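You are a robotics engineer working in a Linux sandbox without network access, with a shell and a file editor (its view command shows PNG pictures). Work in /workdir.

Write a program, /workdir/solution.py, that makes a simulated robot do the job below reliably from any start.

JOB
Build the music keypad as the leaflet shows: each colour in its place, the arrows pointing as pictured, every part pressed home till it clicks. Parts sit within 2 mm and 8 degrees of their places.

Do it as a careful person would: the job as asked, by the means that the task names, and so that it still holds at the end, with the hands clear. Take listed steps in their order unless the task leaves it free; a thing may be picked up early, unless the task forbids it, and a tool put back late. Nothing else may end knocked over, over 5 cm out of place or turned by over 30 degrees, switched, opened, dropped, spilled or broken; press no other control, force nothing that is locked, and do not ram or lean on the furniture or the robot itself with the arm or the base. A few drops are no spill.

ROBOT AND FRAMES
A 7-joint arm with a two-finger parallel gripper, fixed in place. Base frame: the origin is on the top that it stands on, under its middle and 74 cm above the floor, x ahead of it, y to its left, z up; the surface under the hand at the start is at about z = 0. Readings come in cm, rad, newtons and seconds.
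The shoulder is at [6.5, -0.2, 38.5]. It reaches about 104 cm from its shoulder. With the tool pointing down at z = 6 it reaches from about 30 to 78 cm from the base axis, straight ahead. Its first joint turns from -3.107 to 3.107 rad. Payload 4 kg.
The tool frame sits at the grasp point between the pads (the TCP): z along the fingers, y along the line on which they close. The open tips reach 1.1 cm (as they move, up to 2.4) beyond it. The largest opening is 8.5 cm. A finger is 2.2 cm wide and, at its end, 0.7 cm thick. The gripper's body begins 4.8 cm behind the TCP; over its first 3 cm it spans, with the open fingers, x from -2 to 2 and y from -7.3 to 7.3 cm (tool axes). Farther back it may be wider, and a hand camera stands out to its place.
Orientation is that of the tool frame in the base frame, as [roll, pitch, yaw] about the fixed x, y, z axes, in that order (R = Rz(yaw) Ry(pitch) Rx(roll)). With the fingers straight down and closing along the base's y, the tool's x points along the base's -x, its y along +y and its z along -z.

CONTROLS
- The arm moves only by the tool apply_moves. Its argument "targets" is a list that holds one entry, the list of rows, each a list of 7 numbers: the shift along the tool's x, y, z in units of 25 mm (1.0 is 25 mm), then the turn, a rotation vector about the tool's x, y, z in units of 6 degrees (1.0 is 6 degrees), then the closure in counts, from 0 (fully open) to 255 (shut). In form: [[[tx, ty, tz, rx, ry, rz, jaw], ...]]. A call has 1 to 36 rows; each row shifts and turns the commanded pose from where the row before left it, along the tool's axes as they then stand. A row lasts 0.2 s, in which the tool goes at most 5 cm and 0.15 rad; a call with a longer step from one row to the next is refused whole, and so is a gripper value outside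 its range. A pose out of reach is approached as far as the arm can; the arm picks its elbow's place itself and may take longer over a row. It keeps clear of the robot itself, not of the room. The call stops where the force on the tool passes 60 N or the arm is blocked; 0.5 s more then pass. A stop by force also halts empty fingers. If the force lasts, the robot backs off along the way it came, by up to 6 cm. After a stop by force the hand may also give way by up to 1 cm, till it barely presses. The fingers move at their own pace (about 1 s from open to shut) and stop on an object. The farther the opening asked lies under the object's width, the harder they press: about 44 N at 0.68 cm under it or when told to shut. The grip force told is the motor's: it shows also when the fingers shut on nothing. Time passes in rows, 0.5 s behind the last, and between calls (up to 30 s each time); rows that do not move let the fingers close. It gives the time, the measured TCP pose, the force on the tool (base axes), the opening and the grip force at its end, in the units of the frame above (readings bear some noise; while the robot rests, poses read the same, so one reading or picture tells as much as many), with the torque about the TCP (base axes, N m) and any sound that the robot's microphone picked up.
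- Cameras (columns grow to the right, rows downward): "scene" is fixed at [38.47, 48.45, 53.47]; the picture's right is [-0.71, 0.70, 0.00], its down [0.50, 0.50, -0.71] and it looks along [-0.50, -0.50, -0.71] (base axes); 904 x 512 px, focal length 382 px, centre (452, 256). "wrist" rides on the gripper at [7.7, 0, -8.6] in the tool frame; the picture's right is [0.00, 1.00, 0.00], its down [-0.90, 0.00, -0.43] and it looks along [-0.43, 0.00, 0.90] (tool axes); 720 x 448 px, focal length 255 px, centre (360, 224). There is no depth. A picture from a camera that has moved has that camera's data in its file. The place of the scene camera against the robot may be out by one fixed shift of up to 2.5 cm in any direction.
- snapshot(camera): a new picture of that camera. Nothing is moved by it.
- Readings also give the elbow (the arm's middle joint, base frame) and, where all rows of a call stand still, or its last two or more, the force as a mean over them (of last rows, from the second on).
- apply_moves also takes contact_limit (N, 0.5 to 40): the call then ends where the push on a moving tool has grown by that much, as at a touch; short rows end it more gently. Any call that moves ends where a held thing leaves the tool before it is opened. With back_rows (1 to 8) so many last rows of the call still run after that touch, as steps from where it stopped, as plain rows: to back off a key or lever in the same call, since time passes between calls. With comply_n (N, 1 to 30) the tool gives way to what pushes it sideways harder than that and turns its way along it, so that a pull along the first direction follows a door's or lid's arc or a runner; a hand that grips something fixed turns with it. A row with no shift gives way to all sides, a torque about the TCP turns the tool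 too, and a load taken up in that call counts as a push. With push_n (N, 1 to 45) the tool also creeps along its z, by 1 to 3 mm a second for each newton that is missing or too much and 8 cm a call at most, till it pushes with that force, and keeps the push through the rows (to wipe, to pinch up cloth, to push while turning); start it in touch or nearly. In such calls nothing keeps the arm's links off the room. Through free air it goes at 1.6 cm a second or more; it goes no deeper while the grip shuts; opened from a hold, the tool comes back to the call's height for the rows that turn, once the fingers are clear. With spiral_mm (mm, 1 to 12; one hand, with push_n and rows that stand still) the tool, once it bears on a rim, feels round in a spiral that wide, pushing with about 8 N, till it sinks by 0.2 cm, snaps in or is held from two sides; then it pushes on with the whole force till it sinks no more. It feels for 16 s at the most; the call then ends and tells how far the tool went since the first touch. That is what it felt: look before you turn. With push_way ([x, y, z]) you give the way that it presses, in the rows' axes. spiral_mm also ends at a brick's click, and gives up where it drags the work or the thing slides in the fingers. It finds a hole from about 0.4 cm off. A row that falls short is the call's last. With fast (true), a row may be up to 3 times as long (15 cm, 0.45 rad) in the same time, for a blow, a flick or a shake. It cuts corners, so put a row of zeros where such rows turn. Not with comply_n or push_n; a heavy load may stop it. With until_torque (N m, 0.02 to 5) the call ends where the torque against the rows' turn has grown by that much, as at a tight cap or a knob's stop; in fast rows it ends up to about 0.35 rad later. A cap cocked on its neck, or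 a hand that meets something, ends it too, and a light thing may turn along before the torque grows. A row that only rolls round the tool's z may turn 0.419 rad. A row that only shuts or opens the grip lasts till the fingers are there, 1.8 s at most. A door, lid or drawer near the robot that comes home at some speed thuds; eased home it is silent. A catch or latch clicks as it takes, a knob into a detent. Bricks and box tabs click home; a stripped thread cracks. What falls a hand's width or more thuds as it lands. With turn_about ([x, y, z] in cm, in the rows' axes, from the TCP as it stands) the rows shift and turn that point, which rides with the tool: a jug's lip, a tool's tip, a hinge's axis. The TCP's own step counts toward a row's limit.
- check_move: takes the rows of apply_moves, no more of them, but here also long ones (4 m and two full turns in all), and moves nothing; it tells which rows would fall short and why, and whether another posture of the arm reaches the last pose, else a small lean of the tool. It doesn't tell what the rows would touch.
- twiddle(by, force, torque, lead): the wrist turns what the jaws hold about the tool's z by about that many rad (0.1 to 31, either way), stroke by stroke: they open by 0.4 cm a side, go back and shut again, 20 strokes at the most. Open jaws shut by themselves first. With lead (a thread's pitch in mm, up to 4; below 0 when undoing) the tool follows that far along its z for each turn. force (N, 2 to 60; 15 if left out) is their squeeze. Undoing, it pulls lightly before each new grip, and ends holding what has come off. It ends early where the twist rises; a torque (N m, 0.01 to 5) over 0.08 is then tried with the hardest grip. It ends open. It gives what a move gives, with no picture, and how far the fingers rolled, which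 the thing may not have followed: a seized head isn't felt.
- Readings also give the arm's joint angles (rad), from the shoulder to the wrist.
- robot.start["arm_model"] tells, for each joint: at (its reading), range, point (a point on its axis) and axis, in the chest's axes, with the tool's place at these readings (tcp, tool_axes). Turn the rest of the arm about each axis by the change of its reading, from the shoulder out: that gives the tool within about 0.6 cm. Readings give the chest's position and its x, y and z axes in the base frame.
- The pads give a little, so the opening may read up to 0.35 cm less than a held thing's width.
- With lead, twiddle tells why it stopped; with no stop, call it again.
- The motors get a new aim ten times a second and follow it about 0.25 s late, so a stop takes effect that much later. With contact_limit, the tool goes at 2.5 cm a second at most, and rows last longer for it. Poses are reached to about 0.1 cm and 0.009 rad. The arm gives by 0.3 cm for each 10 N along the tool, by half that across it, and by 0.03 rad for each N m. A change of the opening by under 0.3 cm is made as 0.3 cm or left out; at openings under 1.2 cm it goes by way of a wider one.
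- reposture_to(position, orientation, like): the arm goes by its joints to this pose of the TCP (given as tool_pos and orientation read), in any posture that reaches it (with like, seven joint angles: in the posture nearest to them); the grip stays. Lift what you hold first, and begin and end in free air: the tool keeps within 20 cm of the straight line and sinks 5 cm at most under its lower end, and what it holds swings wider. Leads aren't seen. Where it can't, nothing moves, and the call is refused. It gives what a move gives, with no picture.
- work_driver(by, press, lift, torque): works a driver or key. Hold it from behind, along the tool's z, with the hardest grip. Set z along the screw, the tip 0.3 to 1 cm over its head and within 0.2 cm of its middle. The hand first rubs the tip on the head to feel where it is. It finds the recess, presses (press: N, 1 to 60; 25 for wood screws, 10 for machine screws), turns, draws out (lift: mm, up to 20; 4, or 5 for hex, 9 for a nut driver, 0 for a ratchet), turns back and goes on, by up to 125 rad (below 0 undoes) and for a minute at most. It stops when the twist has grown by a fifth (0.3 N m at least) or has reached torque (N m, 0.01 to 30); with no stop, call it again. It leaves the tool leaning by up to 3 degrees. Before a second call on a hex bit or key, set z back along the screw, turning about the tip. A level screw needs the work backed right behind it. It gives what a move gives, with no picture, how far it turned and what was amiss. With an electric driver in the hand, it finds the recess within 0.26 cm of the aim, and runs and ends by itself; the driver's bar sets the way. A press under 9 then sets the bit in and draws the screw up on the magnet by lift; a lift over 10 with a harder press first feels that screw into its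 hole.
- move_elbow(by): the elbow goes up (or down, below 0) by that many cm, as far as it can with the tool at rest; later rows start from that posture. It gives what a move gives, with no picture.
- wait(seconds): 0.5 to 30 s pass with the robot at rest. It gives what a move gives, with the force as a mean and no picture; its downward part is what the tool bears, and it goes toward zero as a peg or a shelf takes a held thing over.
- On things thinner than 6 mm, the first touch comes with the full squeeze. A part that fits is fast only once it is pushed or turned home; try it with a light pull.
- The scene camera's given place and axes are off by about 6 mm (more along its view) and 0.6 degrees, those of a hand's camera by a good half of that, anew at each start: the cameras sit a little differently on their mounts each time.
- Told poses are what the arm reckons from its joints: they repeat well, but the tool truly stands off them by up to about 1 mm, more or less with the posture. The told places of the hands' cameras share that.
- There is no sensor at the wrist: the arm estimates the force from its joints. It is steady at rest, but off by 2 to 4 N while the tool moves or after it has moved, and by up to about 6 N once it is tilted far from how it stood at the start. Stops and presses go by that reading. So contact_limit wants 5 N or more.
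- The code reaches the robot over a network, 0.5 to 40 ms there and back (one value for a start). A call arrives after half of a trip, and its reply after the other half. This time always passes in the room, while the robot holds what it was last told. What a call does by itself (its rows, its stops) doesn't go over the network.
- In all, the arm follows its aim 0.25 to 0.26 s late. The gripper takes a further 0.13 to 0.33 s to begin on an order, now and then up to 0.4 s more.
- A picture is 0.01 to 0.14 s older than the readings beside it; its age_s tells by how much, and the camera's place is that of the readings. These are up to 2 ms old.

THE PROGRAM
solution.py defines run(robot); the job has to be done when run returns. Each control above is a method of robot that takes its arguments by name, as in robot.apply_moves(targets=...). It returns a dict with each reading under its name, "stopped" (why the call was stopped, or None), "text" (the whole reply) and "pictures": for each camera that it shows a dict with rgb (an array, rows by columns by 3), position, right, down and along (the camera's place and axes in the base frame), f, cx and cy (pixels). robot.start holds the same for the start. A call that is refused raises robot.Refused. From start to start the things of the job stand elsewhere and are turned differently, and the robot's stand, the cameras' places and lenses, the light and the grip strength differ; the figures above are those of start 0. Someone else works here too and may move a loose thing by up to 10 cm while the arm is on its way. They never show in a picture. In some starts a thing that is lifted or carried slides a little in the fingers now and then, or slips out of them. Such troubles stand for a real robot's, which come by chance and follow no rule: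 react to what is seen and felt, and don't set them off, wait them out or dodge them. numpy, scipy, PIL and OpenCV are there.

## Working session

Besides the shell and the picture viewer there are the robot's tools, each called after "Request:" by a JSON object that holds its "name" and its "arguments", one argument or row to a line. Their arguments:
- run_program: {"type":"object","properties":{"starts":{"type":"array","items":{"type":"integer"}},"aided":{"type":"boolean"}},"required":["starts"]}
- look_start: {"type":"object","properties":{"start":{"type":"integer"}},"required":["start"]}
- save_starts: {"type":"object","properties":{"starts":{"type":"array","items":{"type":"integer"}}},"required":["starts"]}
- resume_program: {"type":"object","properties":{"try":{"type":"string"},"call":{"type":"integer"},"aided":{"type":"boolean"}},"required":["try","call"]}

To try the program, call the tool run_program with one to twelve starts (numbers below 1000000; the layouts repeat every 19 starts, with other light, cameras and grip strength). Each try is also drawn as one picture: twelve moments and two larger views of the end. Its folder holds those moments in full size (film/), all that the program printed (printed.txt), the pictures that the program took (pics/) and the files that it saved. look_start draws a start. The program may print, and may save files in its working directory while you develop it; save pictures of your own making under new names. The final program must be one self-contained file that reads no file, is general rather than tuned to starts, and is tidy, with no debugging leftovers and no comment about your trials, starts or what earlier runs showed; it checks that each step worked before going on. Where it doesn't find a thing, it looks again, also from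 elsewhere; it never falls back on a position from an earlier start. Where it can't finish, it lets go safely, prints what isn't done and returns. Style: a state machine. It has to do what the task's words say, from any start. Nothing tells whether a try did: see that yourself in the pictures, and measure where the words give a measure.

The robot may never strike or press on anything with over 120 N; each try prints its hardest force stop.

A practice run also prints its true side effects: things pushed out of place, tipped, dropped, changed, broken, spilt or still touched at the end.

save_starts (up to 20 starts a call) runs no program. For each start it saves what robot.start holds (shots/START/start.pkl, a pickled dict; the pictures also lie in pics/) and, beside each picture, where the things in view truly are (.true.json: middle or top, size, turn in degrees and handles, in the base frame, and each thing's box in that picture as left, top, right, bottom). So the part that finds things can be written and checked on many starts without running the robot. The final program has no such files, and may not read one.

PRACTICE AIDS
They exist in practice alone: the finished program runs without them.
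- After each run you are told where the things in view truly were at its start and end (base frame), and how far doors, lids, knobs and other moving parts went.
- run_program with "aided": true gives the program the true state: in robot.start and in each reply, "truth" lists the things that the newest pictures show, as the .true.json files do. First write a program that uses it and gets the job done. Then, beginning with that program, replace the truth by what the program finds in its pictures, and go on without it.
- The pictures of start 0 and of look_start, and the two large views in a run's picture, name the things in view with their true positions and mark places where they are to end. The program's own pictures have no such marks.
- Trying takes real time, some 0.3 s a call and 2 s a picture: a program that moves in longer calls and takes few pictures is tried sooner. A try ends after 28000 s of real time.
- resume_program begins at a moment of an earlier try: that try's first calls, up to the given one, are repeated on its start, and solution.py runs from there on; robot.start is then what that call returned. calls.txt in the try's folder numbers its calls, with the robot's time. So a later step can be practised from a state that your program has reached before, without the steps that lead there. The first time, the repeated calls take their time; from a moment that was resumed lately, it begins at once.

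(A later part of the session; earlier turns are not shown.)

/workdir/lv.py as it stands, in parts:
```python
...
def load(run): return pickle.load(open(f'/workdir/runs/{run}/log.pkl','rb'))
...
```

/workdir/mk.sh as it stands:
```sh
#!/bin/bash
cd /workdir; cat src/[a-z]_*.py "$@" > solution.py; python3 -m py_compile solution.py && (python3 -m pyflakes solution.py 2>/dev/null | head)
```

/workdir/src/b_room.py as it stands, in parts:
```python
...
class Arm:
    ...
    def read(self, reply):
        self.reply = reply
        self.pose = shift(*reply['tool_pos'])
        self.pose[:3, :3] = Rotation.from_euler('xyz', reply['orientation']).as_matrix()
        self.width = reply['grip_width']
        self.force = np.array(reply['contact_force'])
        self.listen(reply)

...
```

```bash
cd /workdir && for r in 557 587 598 573 590 500; do echo == $r; grep DROP runs/060_start$r/log.txt; done; for r in 557 500; do echo == $r; grep -B4 -A22 "DROP white" runs/060_start$r/log.txt | cut -c1-190; grep "share white" runs/060_start$r/log.txt; done; grep -B3 -A12 "DROP pink" runs/060_start587/log.txt | cut -c1-190
```

```text
== 557
DROP blue switch 0 2.45 [-4.06 -0.01  1.9 ] 0 False
DROP white cap 0 1.82 [-2.19  0.02  2.99] 0 False
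DROP orange cap 0 0.55 [ 1.63 -0.03  3.02] 0 False
DROP knob 0 2.75 [4.43 0.05 2.62] 0 False
== 587
DROP red switch 0 2.68 [-4.66  8.33  0.64] 112 False
DROP white cap -0.74 2.3 [-2.95 -0.01  5.2 ] 1 False
DROP white cap 1.38 2.36 [-0.95 -5.77  0.4 ] 0 False
DROP pink cap 0 2.1 [-0.27  0.07  2.93] 0 False
DROP knob -2.71 2.79 [ 1.7  -0.03  4.12] 0 False
== 598
DROP blue switch 0 2.1 [-4.06 -0.04  1.9 ] 0 False
DROP teal cap 0 1.64 [-4.02  0.04  3.02] 0 False
DROP white cap -0.89 2.48 [ 1.04 -4.72  0.82] 103 False
DROP white cap -0.63 2.44 [4.8  9.3  0.79] 103 False
DROP knob 0 2.81 [ 4.44 -0.02  2.57] 0 False
== 573
DROP blue switch 0 0.96 [-4.12  0.01  1.9 ] 0 False
DROP white cap 1.07 2.38 [5.44 7.06 0.48] 180 False
DROP white cap 2.29 2.38 [ 0.66 -7.9   0.48] 180 False
DROP orange cap 0 1.86 [1.71 0.02 2.97] 0 False
DROP knob -2.41 2.95 [3.13 0.08 3.49] 74 False
== 590
DROP yellow switch 0 2.29 [-0.3  -0.07  1.88] 0 False
DROP white cap -0.96 2.42 [-3.57 10.98  0.49] 180 False
DROP white cap 3.94 2.48 [ 2.58 -0.04  2.69] 37 False
DROP orange cap 0 2.19 [ 1.62 -0.05  3.  ] 0 False
DROP knob -4.24 2.88 [-0.    0.05  4.2 ] 0 False
== 500
DROP red switch 0 2.7 [-2.19  0.05  1.91] 0 False
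DROP white cap 0 0.56 [-2.18 -0.05  3.01] 0 False
DROP pink cap 0 1.59 [-0.3   0.04  2.98] 0 False
DROP knob 0 2.36 [4.22 1.48 2.76] 86 False
== 557
grasp #316 white cap t 523.3
  w 1.63 held [-0.41  0.    2.71] sure 0.68
carry #322 white cap t 534.1
insert #323 white cap t 535.9
DROP white cap 0 1.82 [-2.19  0.02  2.99] 0 False
  TROUBLE the white cap slipped out [0.68] ([33.4, -19.9, 3.0], 0)
recover #328 white cap t 540.5
seek #328 white cap t 540.5
  measure [ 33.98 -19.29   0.9 ] 0.96 4 1.47
  sure 0.96 [ 33.41 -19.88   2.56] tilt 1.47 [0.   0.02 0.08] ([33.4, -19.9, 3.0], 0)
choose #338 white cap t 557.9
press #338 white cap t 557.9
     #342 [33.48, -20.33, 5.92] [0.8, 0.3, 2.9] 0.0 touch heard: snap
     #343 [33.49, -20.34, 5.9] [-0.3, 0.9, 11.9] 0.0 
  height 0.07
verify #345 white cap t 570.9
  share white cap True [0.6  1.   0.91] [-0.05 -0.01  0.05] case [0.95 0.77] [ 33.97 -22.02  -0.  ]
seek #347 pink cap t 572.6
  measure [  8.4  -50.04   0.9 ] 1.02 2 0.0
  sure 1.02 [  8.58 -49.7    0.01] tilt 0.0 [-0.02  0.    0.04] ([8.6, -49.7, 0.5], 0)
choose #351 pink cap t 577.7
  pick [-1.51 50.14  2.68  0.58 -0.   -0.  ] to [-0.67 35.72  5.04 -0.64 -0.    0.  ] FIT 3.1
grasp #351 pink cap t 577.7
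  w 1.68 held [-0.44  0.    2.65] sure 0.7
carry #357 pink cap t 586.6
insert #358 pink cap t 590.3
  inhand False [-0.02  0.    0.  ] 0.73 w 1.68 1.68 true [-0.02 -0.   -0.07] 2
  share white cap True [0.6  1.   0.91] [-0.05 -0.01  0.05] case [0.95 0.77] [ 33.97 -22.02  -0.  ]
  share white cap True [0.62 1.   0.94] [-0.05 -0.03  0.04] case [0.79 0.81] [ 33.93 -21.95  -0.03]
== 500
grasp #195 white cap t 273.9
  w 1.65 held [-0.41  0.    2.67] sure 0.44
carry #201 white cap t 284.8
insert #202 white cap t 286.6
DROP white cap 0 0.56 [-2.18 -0.05  3.01] 0 False
  TROUBLE the white cap slipped out [0.44] ([33.4, -19.9, 3.0], 0)
recover #207 white cap t 291.4
seek #207 white cap t 291.4
  measure [ 34.07 -19.31   0.9 ] 0.97 4 0.94
  sure 0.97 [ 33.42 -19.89   2.52] tilt 0.94 [0.01 0.   0.05] ([33.4, -19.9, 3.0], 0)
choose #217 white cap t 308.4
press #217 white cap t 308.4
     #221 [33.61, -20.35, 5.92] [1.0, 0.7, 1.4] 0.0 touch heard: snap
     #222 [33.6, -20.35, 5.88] [1.1, 1.0, 10.0] 0.0 
  height 0.06
verify #224 white cap t 321.7
  share white cap True [0.66 1.   0.93] [-0.06 -0.02  0.06] case [0.92 0.84] [ 34.03 -22.     0.02]
seek #226 pink cap t 323.4
  measure [  8.49 -49.17   0.9 ] 1.03 2 0.0
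  sure 1.03 [  8.54 -49.7   -0.  ] tilt 0.0 [-0.06  0.    0.02] ([8.6, -49.7, 0.5], 0)
choose #230 pink cap t 328.7
  pick [-1.51 50.14  2.67  0.56 -0.   -0.  ] to [-0.67 35.76  5.06 -0.65 -0.    0.  ] FIT 3.1
grasp #230 pink cap t 328.7
  w 1.65 held [-0.43  0.    2.74] sure 0.76
carry #236 pink cap t 337.7
insert #237 pink cap t 341.2
DROP pink cap 0 1.59 [-0.3   0.04  2.98] 0 False
  share white cap True [0.66 1.   0.93] [-0.06 -0.02  0.06] case [0.92 0.84] [ 34.03 -22.     0.02]
  share white cap True [0.69 1.   0.97] [-0.05 -0.03  0.04] case [0.85 0.88] [ 33.88 -22.12  -0.01]
  w 1.68 held [-0.47  0.    2.63] sure 0.67
carry #369 pink cap t 570.5
insert #370 pink cap t 574.0
DROP pink cap 0 2.1 [-0.27  0.07  2.93] 0 False
  TROUBLE the pink cap slipped out [0.67] ([56.6, 45.3, 3.0], 0)
recover #375 pink cap t 578.8
seek #375 pink cap t 578.8
  measure [57.45 44.69  0.9 ] 0.98 4 1.08
  sure 0.98 [56.64 45.35  2.55] tilt 1.08 [0.05 0.04 0.08] ([56.6, 45.3, 3.0], 0)
choose #385 pink cap t 594.7
press #385 pink cap t 594.7
     #389 [56.46, 45.84, 5.91] [0.2, -0.5, 3.3] 0.0 touch
     #391 [56.47, 45.83, 5.78] [-1.2, -3.1, 9.5] 0.0  heard: snap
  height -0.12
verify #393 pink cap t 605.7
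  share pink cap True [0.74 1.   0.97] [-0.02  0.02  0.02] case [0.93 0.85] [56.52 45.58  0.07]
```

```bash
cd /workdir && ./mk.sh && python3 chk.py | grep -v shadow; awk 'length>100' solution.py | wc -l; grep -n "truth\|pickle\|open(\|log(" solution.py | grep -v "np.log"; cp solution.py solution_061.py; rm -rf src_061; cp -r src src_061; md5sum solution.py; diff solution_050.py solution.py | grep -c '^[<>]'; df -h /workdir | tail -1
```

```text
unused {'run'}
never read set()
unknown set()
0
fb0ec6251d0ad0287428a734a193131f  solution.py
55
/dev/vda        252G   13G   69G  16% /
```

Request:
{"name": "run_program", "arguments": {
  "starts": [420,421,422,423,424,425,426,427,428,429,430,431]
}}

```text
start 420: the program ran to its end; ended at 423 s after 291 calls; force stops 0; side effects: none; picture: runs/061_start420/film.png
truly, at the start (base frame, cm): keypad case middle [45.3, 9.5, 1.4], turned -101.0 degrees; blue key switch middle [55.1, 16.2, 0.9], turned 66.0 degrees; teal key cap middle [50.8, 24.3, 0.5], turned 26.0 degrees; red key switch middle [13.4, 27.0, 0.9], turned -18.0 degrees; white key cap middle [59.2, 23.5, 0.5], turned -156.0 degrees; yellow key switch middle [34.7, 11.6, 0.9], turned 84.0 degrees; pink key cap middle [49.4, 19.7, 0.5], turned -37.0 degrees; green key switch middle [24.8, -1.2, 0.9], turned -138.0 degrees; orange key cap middle [29.6, 20.0, 0.5], turned 161.0 degrees; volume knob middle [56.7, -3.4, 0.8], turned -173.0 degrees; switch holder middle [19.1, 14.5, 0.4], turned -2.0 degrees
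truly, at the end (base frame, cm): keypad case middle [45.3, 9.6, 1.4], turned -101.0 degrees; teal key cap middle [46.1, 13.6, 2.9], turned -100.0 degrees; white key cap middle [45.7, 11.7, 2.9], turned -100.0 degrees; pink key cap middle [45.4, 9.9, 2.9], turned 170.0 degrees; orange key cap middle [45.0, 8.0, 2.9], turned -101.0 degrees; volume knob middle [44.5, 5.2, 2.5], turned 87.0 degrees; switch holder middle [19.1, 14.5, 0.4], turned -2.0 degrees; keypad leaflet middle [29.4, 44.0, 13.3], turned 6.0 degrees
The keypad is built.

start 421: the program ran to its end; ended at 508 s after 341 calls; force stops 0; side effects: none; picture: runs/061_start421/film.png
truly, at the start (base frame, cm): keypad case middle [26.6, 29.5, 1.4], turned -117.0 degrees; blue key switch middle [3.0, 24.3, 0.9], turned -142.0 degrees; teal key cap middle [37.1, 5.2, 0.5], turned 96.0 degrees; red key switch middle [30.9, 19.1, 0.9], turned 39.0 degrees; white key cap middle [23.6, 16.9, 0.5], turned 118.0 degrees; yellow key switch middle [29.5, 9.3, 0.9], turned 58.0 degrees; pink key cap middle [58.7, 10.1, 0.5], turned -36.0 degrees; green key switch middle [22.3, 9.1, 0.9], turned 79.0 degrees; orange key cap middle [33.2, -3.7, 0.5], turned 172.0 degrees; volume knob middle [31.1, 14.0, 0.8], turned 57.0 degrees
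truly, at the end (base frame, cm): keypad case middle [26.7, 29.5, 1.4], turned -117.0 degrees; teal key cap middle [28.5, 33.2, 2.9], turned -117.0 degrees; white key cap middle [27.7, 31.5, 2.9], turned -117.0 degrees; pink key cap middle [26.8, 29.8, 2.9], turned -27.0 degrees; orange key cap middle [25.9, 28.1, 2.9], turned -117.0 degrees; volume knob middle [24.7, 25.6, 2.5], turned 89.0 degrees; switch holder middle [12.2, 17.5, 0.4], turned -6.0 degrees; keypad leaflet middle [33.0, 47.7, 13.3], turned -6.0 degrees
carry: the blue switch slipped out
grasp: the white cap is no longer where it was
The keypad is built.

start 422: the program ran to its end; ended at 459 s after 325 calls; force stops 0; side effects: none; picture: runs/061_start422/film.png
truly, at the start (base frame, cm): keypad case middle [37.4, 15.9, 1.4], turned 23.0 degrees; blue key switch middle [21.8, 22.4, 0.9], turned 100.0 degrees; teal key cap middle [36.9, -5.9, 0.5], turned -69.0 degrees; red key switch middle [49.6, 9.2, 0.9], turned 99.0 degrees; white key cap middle [35.1, 5.1, 0.5], turned 148.0 degrees; yellow key switch middle [47.8, 21.8, 0.9], turned 99.0 degrees; pink key cap middle [49.5, 14.0, 0.5], turned 86.0 degrees; green key switch middle [55.2, 6.0, 0.9], turned 12.0 degrees; orange key cap middle [58.7, 15.1, 0.5], turned -83.0 degrees; volume knob middle [40.5, 2.9, 0.8], turned -34.0 degrees
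truly, at the end (base frame, cm): keypad case middle [37.4, 15.9, 1.4], turned 23.0 degrees; teal key cap middle [33.6, 14.3, 2.9], turned 23.0 degrees; white key cap middle [35.4, 15.0, 2.9], turned 24.0 degrees; pink key cap middle [37.1, 15.8, 2.9], turned 113.0 degrees; orange key cap middle [38.9, 16.5, 2.9], turned 23.0 degrees; volume knob middle [41.4, 17.6, 2.5], turned -18.0 degrees; switch holder middle [22.0, 14.2, 0.4], turned -4.0 degrees; keypad leaflet middle [47.9, 42.2, 13.3], turned -12.0 degrees
grasp: the yellow switch was not gripped well
The keypad is built.

start 423: the program ran to its end; ended at 401 s after 290 calls; force stops 0; side effects: none; picture: runs/061_start423/film.png
truly, at the start (base frame, cm): keypad case middle [26.5, 22.4, 1.4], turned -7.0 degrees; blue key switch middle [25.2, 14.3, 0.9], turned 113.0 degrees; teal key cap middle [45.6, 2.0, 0.5], turned -27.0 degrees; red key switch middle [36.8, 22.9, 0.9], turned 79.0 degrees; white key cap middle [38.8, 27.6, 0.5], turned -132.0 degrees; yellow key switch middle [32.5, 11.2, 0.9], turned -111.0 degrees; pink key cap middle [16.4, 21.7, 0.5], turned -107.0 degrees; green key switch middle [16.0, 10.2, 0.9], turned -49.0 degrees; orange key cap middle [39.4, 37.3, 0.5], turned -68.0 degrees; volume knob middle [31.3, 32.8, 0.8], turned 13.0 degrees
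truly, at the end (base frame, cm): keypad case middle [26.5, 22.5, 1.4], turned -8.0 degrees; teal key cap middle [22.4, 23.1, 2.9], turned -8.0 degrees; white key cap middle [24.3, 22.8, 2.9], turned -8.0 degrees; pink key cap middle [26.2, 22.5, 2.9], turned 171.0 degrees; orange key cap middle [28.1, 22.2, 2.9], turned -9.0 degrees; volume knob middle [30.8, 21.8, 2.5], turned -48.0 degrees; switch holder middle [5.0, 18.7, 0.4], turned 5.0 degrees; keypad leaflet middle [8.2, 47.2, 13.3], turned 4.0 degrees
The keypad is built.

start 424: the program ran to its end; ended at 348 s after 271 calls; force stops 0; side effects: none; picture: runs/061_start424/film.png
truly, at the start (base frame, cm): keypad case middle [34.0, -22.0, 1.4], turned -75.0 degrees; blue key switch middle [19.2, -38.4, 0.9], turned 54.0 degrees; teal key cap middle [3.5, -26.7, 0.5], turned 17.0 degrees; red key switch middle [23.0, -37.2, 0.9], turned -85.0 degrees; white key cap middle [20.5, -23.1, 0.5], turned -48.0 degrees; yellow key switch middle [14.6, -29.6, 0.9], turned 13.0 degrees; pink key cap middle [8.6, -49.7, 0.5], turned -144.0 degrees; green key switch middle [6.8, -36.1, 0.9], turned -142.0 degrees; orange key cap middle [19.9, -47.1, 0.5], turned -164.0 degrees; volume knob middle [31.5, -43.0, 0.8], turned 16.0 degrees; switch holder middle [18.8, -14.0, 0.4], turned -89.0 degrees; keypad leaflet middle [50.6, -26.9, 13.3], turned -89.0 degrees
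truly, at the end (base frame, cm): keypad case middle [34.0, -21.9, 1.4], turned -76.0 degrees; teal key cap middle [33.1, -17.9, 2.9], turned -77.0 degrees; white key cap middle [33.5, -19.7, 2.9], turned -77.0 degrees; pink key cap middle [34.0, -21.6, 2.9], turned -166.0 degrees; orange key cap middle [34.4, -23.5, 2.9], turned -77.0 degrees; volume knob middle [35.1, -26.2, 2.5], turned -8.0 degrees; switch holder middle [18.8, -14.0, 0.4], turned -89.0 degrees; keypad leaflet middle [50.6, -26.9, 13.3], turned -89.0 degrees
The keypad is built.

start 425: the program ran to its end; ended at 848 s after 540 calls; force stops 0; side effects: none; picture: runs/061_start425/film.png
truly, at the start (base frame, cm): keypad case middle [57.3, 6.4, 1.4], turned 21.0 degrees; blue key switch middle [51.0, -3.1, 0.9], turned 99.0 degrees; teal key cap middle [72.3, 12.6, 0.5], turned -179.0 degrees; red key switch middle [68.4, -1.9, 0.9], turned 67.0 degrees; white key cap middle [54.5, -9.8, 0.5], turned -62.0 degrees; yellow key switch middle [69.2, 8.6, 0.9], turned -107.0 degrees; pink key cap middle [75.6, -5.2, 0.5], turned 46.0 degrees; green key switch middle [38.3, 12.6, 0.9], turned 83.0 degrees; orange key cap middle [48.8, -16.1, 0.5], turned -75.0 degrees; volume knob middle [55.1, -4.1, 0.8], turned -68.0 degrees
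truly, at the end (base frame, cm): keypad case middle [57.4, 6.5, 1.4], turned 21.0 degrees; teal key cap middle [53.6, 5.0, 2.9], turned 20.0 degrees; white key cap middle [55.3, 5.7, 2.9], turned 21.0 degrees; pink key cap middle [57.1, 6.4, 2.9], turned 110.0 degrees; orange key cap middle [58.9, 7.0, 2.9], turned 21.0 degrees; volume knob middle [61.5, 8.0, 2.5], turned -48.0 degrees; switch holder middle [39.9, 2.7, 0.4], turned 0.0 degrees; keypad leaflet middle [50.2, 29.4, 13.3], turned 0.0 degrees
carry: the blue switch slipped out
grasp: the green switch slipped out
carry: the teal cap slipped out
carry: the white cap slipped out
carry: the white cap slipped out
The keypad is built.

start 426: the program ran to its end; ended at 398 s after 302 calls; force stops 0; side effects: none; picture: runs/061_start426/film.png
truly, at the start (base frame, cm): keypad case middle [14.6, -31.6, 1.4], turned -56.0 degrees; blue key switch middle [25.5, -9.8, 0.9], turned 1.0 degrees; teal key cap middle [41.0, -26.0, 0.5], turned -106.0 degrees; red key switch middle [28.2, -13.1, 0.9], turned 6.0 degrees; white key cap middle [24.9, -28.7, 0.5], turned 128.0 degrees; yellow key switch middle [38.7, -14.2, 0.9], turned -21.0 degrees; pink key cap middle [20.7, -18.1, 0.5], turned -69.0 degrees; green key switch middle [19.8, -9.1, 0.9], turned 125.0 degrees; orange key cap middle [44.5, -33.0, 0.5], turned -43.0 degrees; volume knob middle [27.3, -4.1, 0.8], turned 114.0 degrees
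truly, at the end (base frame, cm): keypad case middle [14.6, -31.6, 1.4], turned -56.0 degrees; teal key cap middle [12.4, -28.2, 2.9], turned -57.0 degrees; white key cap middle [13.4, -29.8, 2.9], turned -56.0 degrees; pink key cap middle [14.5, -31.4, 2.9], turned -57.0 degrees; orange key cap middle [15.5, -33.0, 2.9], turned -56.0 degrees; volume knob middle [17.1, -35.3, 2.5], turned 72.0 degrees; switch holder middle [17.7, 3.5, 0.4], turned -49.0 degrees
The keypad is built.

start 427: the program ran to its end; ended at 362 s after 273 calls; force stops 0; side effects: none; picture: runs/061_start427/film.png
truly, at the start (base frame, cm): keypad case middle [47.8, 38.9, 1.4], turned -68.0 degrees; blue key switch middle [51.9, 27.6, 0.9], turned -100.0 degrees; teal key cap middle [57.1, 18.2, 0.5], turned -178.0 degrees; red key switch middle [53.1, 17.1, 0.9], turned 117.0 degrees; white key cap middle [58.7, 45.7, 0.5], turned -105.0 degrees; yellow key switch middle [59.8, 32.8, 0.9], turned -78.0 degrees; pink key cap middle [61.4, 21.0, 0.5], turned 178.0 degrees; green key switch middle [48.4, 24.3, 0.9], turned -106.0 degrees; orange key cap middle [43.0, 27.2, 0.5], turned -110.0 degrees; volume knob middle [68.2, 17.9, 0.8], turned 43.0 degrees; switch holder middle [35.0, 27.3, 0.4], turned 5.0 degrees
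truly, at the end (base frame, cm): keypad case middle [47.9, 39.0, 1.4], turned -68.0 degrees; teal key cap middle [46.4, 42.8, 2.9], turned -68.0 degrees; white key cap middle [47.1, 41.0, 2.9], turned -69.0 degrees; pink key cap middle [47.8, 39.3, 2.9], turned 112.0 degrees; orange key cap middle [48.5, 37.5, 2.9], turned -68.0 degrees; volume knob middle [49.5, 34.9, 2.5], turned -41.0 degrees; switch holder middle [35.0, 27.3, 0.4], turned 5.0 degrees; keypad leaflet middle [55.6, 60.5, 13.3], turned 9.0 degrees
The keypad is built.

start 428: the program ran to its end; ended at 453 s after 338 calls; force stops 0; side effects: none; picture: runs/061_start428/film.png
truly, at the start (base frame, cm): keypad case middle [44.7, 32.0, 1.4], turned -168.0 degrees; blue key switch middle [32.9, 21.3, 0.9], turned 151.0 degrees; teal key cap middle [41.9, 1.2, 0.5], turned 28.0 degrees; red key switch middle [37.1, 7.2, 0.9], turned 87.0 degrees; white key cap middle [47.1, 7.8, 0.5], turned -11.0 degrees; yellow key switch middle [57.9, 18.7, 0.9], turned 174.0 degrees; pink key cap middle [54.4, 28.0, 0.5], turned 39.0 degrees; green key switch middle [40.0, 16.6, 0.9], turned -166.0 degrees; orange key cap middle [24.6, 32.6, 0.5], turned 27.0 degrees; volume knob middle [63.6, 17.5, 0.8], turned -113.0 degrees; keypad leaflet middle [42.2, 50.0, 13.3], turned -8.0 degrees; switch holder middle [22.1, 22.3, 0.4], turned -4.0 degrees
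truly, at the end (base frame, cm): keypad case middle [44.7, 32.0, 1.4], turned -168.0 degrees; teal key cap middle [48.8, 32.8, 2.9], turned -169.0 degrees; white key cap middle [46.9, 32.5, 2.9], turned -168.0 degrees; pink key cap middle [45.0, 32.1, 2.9], turned 11.0 degrees; orange key cap middle [43.2, 31.7, 2.9], turned -168.0 degrees; volume knob middle [40.4, 31.1, 2.5], turned -125.0 degrees; keypad leaflet middle [42.2, 50.0, 13.3], turned -8.0 degrees; switch holder middle [22.1, 22.3, 0.4], turned -4.0 degrees
insert: the orange cap slid in the fingers
The keypad is built.

start 429: the program ran to its end; ended at 458 s after 333 calls; force stops 0; side effects: none; picture: runs/061_start429/film.png
truly, at the start (base frame, cm): keypad case middle [23.2, 32.9, 1.4], turned 98.0 degrees; blue key switch middle [34.9, 13.9, 0.9], turned 48.0 degrees; teal key cap middle [30.2, 29.0, 0.5], turned -140.0 degrees; red key switch middle [30.4, 14.0, 0.9], turned 61.0 degrees; white key cap middle [34.5, 33.9, 0.5], turned 49.0 degrees; yellow key switch middle [23.4, 12.1, 0.9], turned -83.0 degrees; pink key cap middle [47.2, 15.6, 0.5], turned -177.0 degrees; green key switch middle [35.5, 19.8, 0.9], turned 13.0 degrees; orange key cap middle [53.9, 26.8, 0.5], turned -111.0 degrees; volume knob middle [38.3, 25.9, 0.8], turned -62.0 degrees; keypad leaflet middle [30.9, 54.1, 13.3], turned 6.0 degrees; switch holder middle [11.3, 25.4, 0.4], turned 0.0 degrees
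truly, at the end (base frame, cm): keypad case middle [23.2, 33.0, 1.4], turned 98.0 degrees; teal key cap middle [23.8, 28.9, 2.9], turned 98.0 degrees; white key cap middle [23.5, 30.8, 2.9], turned 98.0 degrees; pink key cap middle [23.2, 32.7, 2.9], turned -82.0 degrees; orange key cap middle [23.0, 34.6, 2.9], turned 99.0 degrees; volume knob middle [22.6, 37.4, 2.5], turned -2.0 degrees; switch holder middle [11.3, 25.4, 0.4], turned 0.0 degrees; keypad leaflet middle [30.9, 54.1, 13.3], turned 6.0 degrees
insert: the blue switch slid in the fingers
insert: the blue switch slid in the fingers
carry: the pink cap slipped out
The keypad is built.

start 430: the program ran to its end; ended at 375 s after 291 calls; force stops 0; side effects: none; picture: runs/061_start430/film.png
truly, at the start (base frame, cm): keypad case middle [33.8, 24.9, 1.4], turned 57.0 degrees; blue key switch middle [29.5, 12.7, 0.9], turned 179.0 degrees; teal key cap middle [52.4, 7.3, 0.5], turned 128.0 degrees; red key switch middle [19.7, -3.6, 0.9], turned 67.0 degrees; white key cap middle [44.6, -3.2, 0.5], turned 71.0 degrees; yellow key switch middle [27.5, 6.6, 0.9], turned -82.0 degrees; pink key cap middle [51.4, 23.0, 0.5], turned 108.0 degrees; green key switch middle [25.7, 12.5, 0.9], turned 133.0 degrees; orange key cap middle [46.4, 6.3, 0.5], turned -2.0 degrees; volume knob middle [33.8, 9.8, 0.8], turned -150.0 degrees
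truly, at the end (base frame, cm): keypad case middle [33.8, 25.0, 1.4], turned 57.0 degrees; teal key cap middle [31.6, 21.5, 2.9], turned 57.0 degrees; white key cap middle [32.6, 23.1, 2.9], turned 57.0 degrees; pink key cap middle [33.6, 24.7, 2.9], turned 147.0 degrees; orange key cap middle [34.7, 26.3, 2.9], turned 57.0 degrees; volume knob middle [36.2, 28.7, 2.5], turned -108.0 degrees; keypad leaflet middle [34.4, 43.9, 13.3], turned -5.0 degrees; switch holder middle [13.9, 14.4, 0.4], turned -6.0 degrees
The keypad is built.

start 431: the program ran to its end; ended at 402 s after 303 calls; force stops 0; side effects: none; picture: runs/061_start431/film.png
truly, at the start (base frame, cm): keypad case middle [39.6, 34.5, 1.4], turned -116.0 degrees; blue key switch middle [46.4, 27.8, 0.9], turned 98.0 degrees; teal key cap middle [47.1, 13.4, 0.5], turned 59.0 degrees; red key switch middle [44.5, 20.2, 0.9], turned 3.0 degrees; white key cap middle [49.8, 30.3, 0.5], turned 38.0 degrees; yellow key switch middle [53.0, 23.8, 0.9], turned -97.0 degrees; pink key cap middle [54.0, 35.9, 0.5], turned -88.0 degrees; green key switch middle [66.6, 34.8, 0.9], turned -15.0 degrees; orange key cap middle [60.4, 50.9, 0.5], turned -118.0 degrees; volume knob middle [50.7, 49.8, 0.8], turned 36.0 degrees; keypad leaflet middle [22.2, 47.8, 13.3], turned 60.0 degrees; switch holder middle [34.4, 18.0, 0.4], turned 49.0 degrees
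truly, at the end (base frame, cm): keypad case middle [39.6, 34.5, 1.4], turned -116.0 degrees; teal key cap middle [41.4, 38.2, 2.9], turned -116.0 degrees; white key cap middle [40.6, 36.5, 2.9], turned -116.0 degrees; pink key cap middle [39.7, 34.8, 2.9], turned -27.0 degrees; orange key cap middle [38.9, 33.1, 2.9], turned -117.0 degrees; volume knob middle [37.7, 30.6, 2.5], turned 54.0 degrees; switch holder middle [34.4, 18.0, 0.4], turned 49.0 degrees; keypad leaflet middle [22.2, 47.8, 13.3], turned 60.0 degrees
The keypad is built.
```

View /workdir/runs/061_start425/film.png

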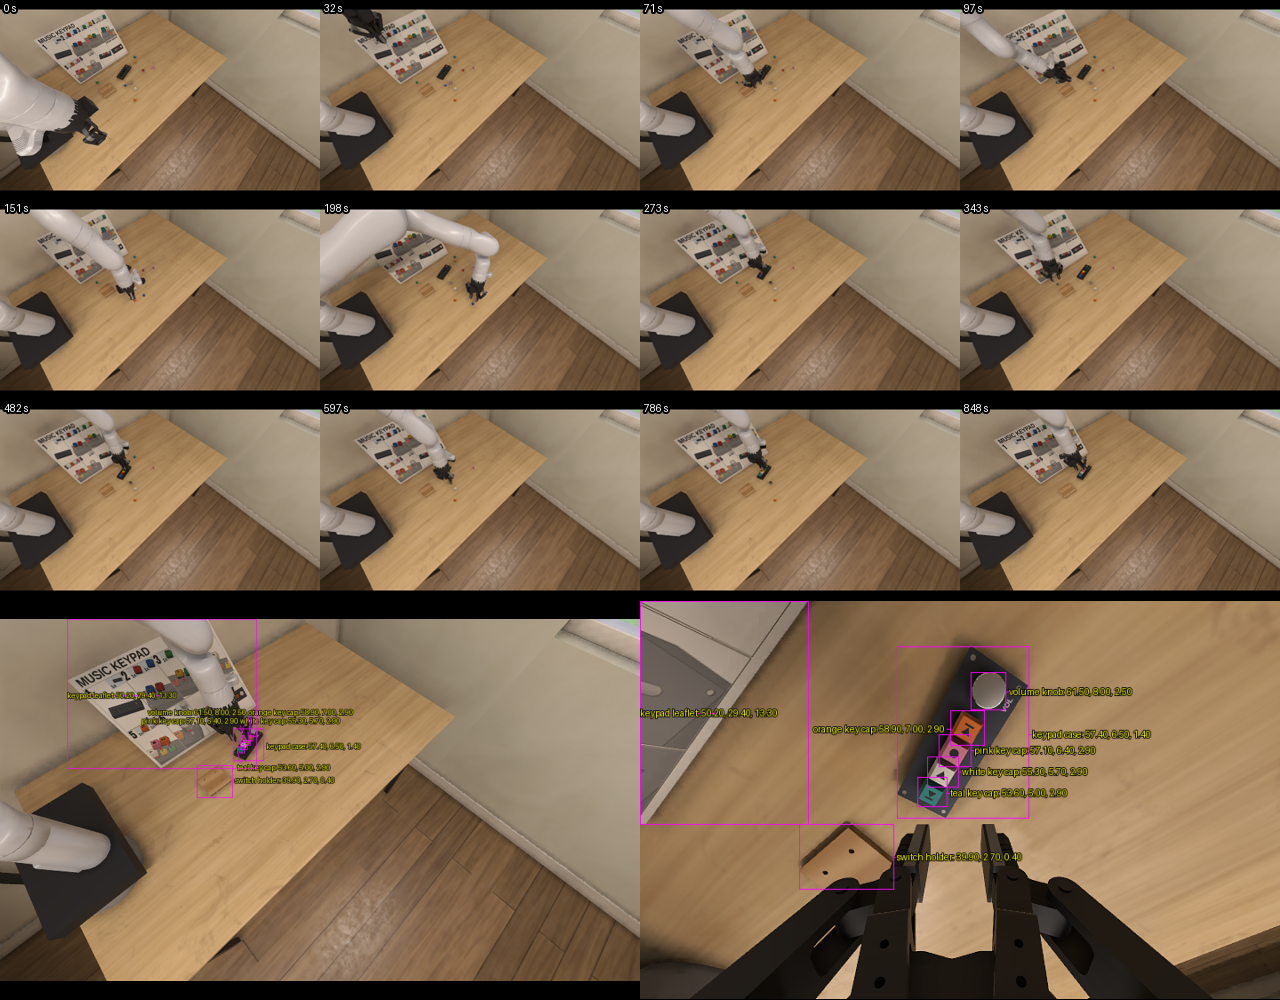

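```bash
cd /workdir && cat > t33.py <<'E'
import sys, glob, json, cv2, numpy as np, solution as S
np.set_printoptions(suppress=True, precision=2)
run='061_start425'
fs=sorted(glob.glob(f'runs/{run}/pics/*wrist.png'))
print(len(fs), fs[:2]); print(open(fs[-1][:-3]+'json').read()[:400])
print(sorted(glob.glob(f'runs/{run}/film/*')))
E
python3 t33.py; grep -v "apply_moves\|snapshot" runs/061_start425/calls.txt | tr '\n' ';'; grep -h -o "keypad leaflet[^}]*}" shots/{7,26,45,102,235,311,501,520,539,558,577,596}/pics/*.true.json | cut -c1-120 | head; python3 - <<'E'
import json,glob
for n in (7,26,45,102,235,311,501,520,539,558,577,596):
    for f in glob.glob(f'/workdir/shots/{n}/pics/*.true.json'):
        d=json.load(open(f)); d=d if isinstance(d,list) else d.get('things',d)
        for t in d:
            if isinstance(t,dict) and 'leaflet' in t['name']: print(n,t['centre'],t['yaw'],t.get('tilt'))
E
```

```text
147 ['runs/061_start425/pics/000_wrist.png', 'runs/061_start425/pics/005_wrist.png']
{"position": [59.47, 9.38, 19.32], "right": [0.7706, -0.6374, -0.0], "down": [-0.5759, -0.6962, 0.4285], "along": [-0.2732, -0.3302, -0.9035], "f": 255.2, "cx": 360.0, "cy": 224.0, "age_s": 0.029}
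['runs/061_start425/film/00_0s.png', 'runs/061_start425/film/01_32s.png', 'runs/061_start425/film/02_71s.png', 'runs/061_start425/film/03_97s.png', 'runs/061_start425/film/04_151s.png', 'runs/061_start425/film/05_198s.png', 'runs/061_start425/film/06_273s.png', 'runs/061_start425/film/07_343s.png', 'runs/061_start425/film/08_482s.png', 'runs/061_start425/film/09_597s.png', 'runs/061_start425/film/10_786s.png', 'runs/061_start425/film/11_848s.png']
3 3.7 s reposture_to;284 471.2 s move_elbow;387 619.4 s move_elbow;442 723.2 s move_elbow;keypad leaflet", "centre": [50.2, 29.4, 13.3], "size": [42.0, 19.3, 26.5], "yaw": 0.0, "tilt": 0, "foot_top_z": [0.0, 26
keypad leaflet", "centre": [50.2, 29.4, 13.3], "size": [42.0, 19.3, 26.5], "yaw": 0.0, "tilt": 0, "foot_top_z": [0.0, 26
keypad leaflet", "centre": [50.2, 29.4, 13.3], "size": [42.0, 19.3, 26.5], "yaw": 0.0, "tilt": 0, "foot_top_z": [0.0, 26
keypad leaflet", "centre": [50.2, 29.4, 13.3], "size": [42.0, 19.3, 26.5], "yaw": 0.0, "tilt": 0, "foot_top_z": [0.0, 26
keypad leaflet", "centre": [50.2, 29.4, 13.3], "size": [42.0, 19.3, 26.5], "yaw": 0.0, "tilt": 0, "foot_top_z": [0.0, 26
keypad leaflet", "centre": [50.2, 29.4, 13.3], "size": [42.0, 19.3, 26.5], "yaw": 0.0, "tilt": 0, "foot_top_z": [0.0, 26
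keypad leaflet", "centre": [50.2, 29.4, 13.3], "size": [42.0, 19.3, 26.5], "yaw": 0.0, "tilt": 0, "foot_top_z": [0.0, 26
keypad leaflet", "centre": [50.2, 29.4, 13.3], "size": [42.0, 19.3, 26.5], "yaw": 0.0, "tilt": 0, "foot_top_z": [0.0, 26
keypad leaflet", "centre": [50.2, 29.4, 13.3], "size": [42.0, 19.3, 26.5], "yaw": 0.0, "tilt": 0, "foot_top_z": [0.0, 26
keypad leaflet", "centre": [50.2, 29.4, 13.3], "size": [42.0, 19.3, 26.5], "yaw": 0.0, "tilt": 0, "foot_top_z": [0.0, 26
7 [50.2, 29.4, 13.3] 0.0 0
7 [50.2, 29.4, 13.3] 0.0 0
26 [50.2, 29.4, 13.3] 0.0 0
26 [50.2, 29.4, 13.3] 0.0 0
45 [50.2, 29.4, 13.3] 0.0 0
45 [50.2, 29.4, 13.3] 0.0 0
235 [50.2, 29.4, 13.3] 0.0 0
235 [50.2, 29.4, 13.3] 0.0 0
311 [50.2, 29.4, 13.3] 0.0 0
311 [50.2, 29.4, 13.3] 0.0 0
520 [50.2, 29.4, 13.3] 0.0 0
520 [50.2, 29.4, 13.3] 0.0 0
558 [50.2, 29.4, 13.3] 0.0 0
558 [50.2, 29.4, 13.3] 0.0 0
577 [50.2, 29.4, 13.3] 0.0 0
577 [50.2, 29.4, 13.3] 0.0 0
```

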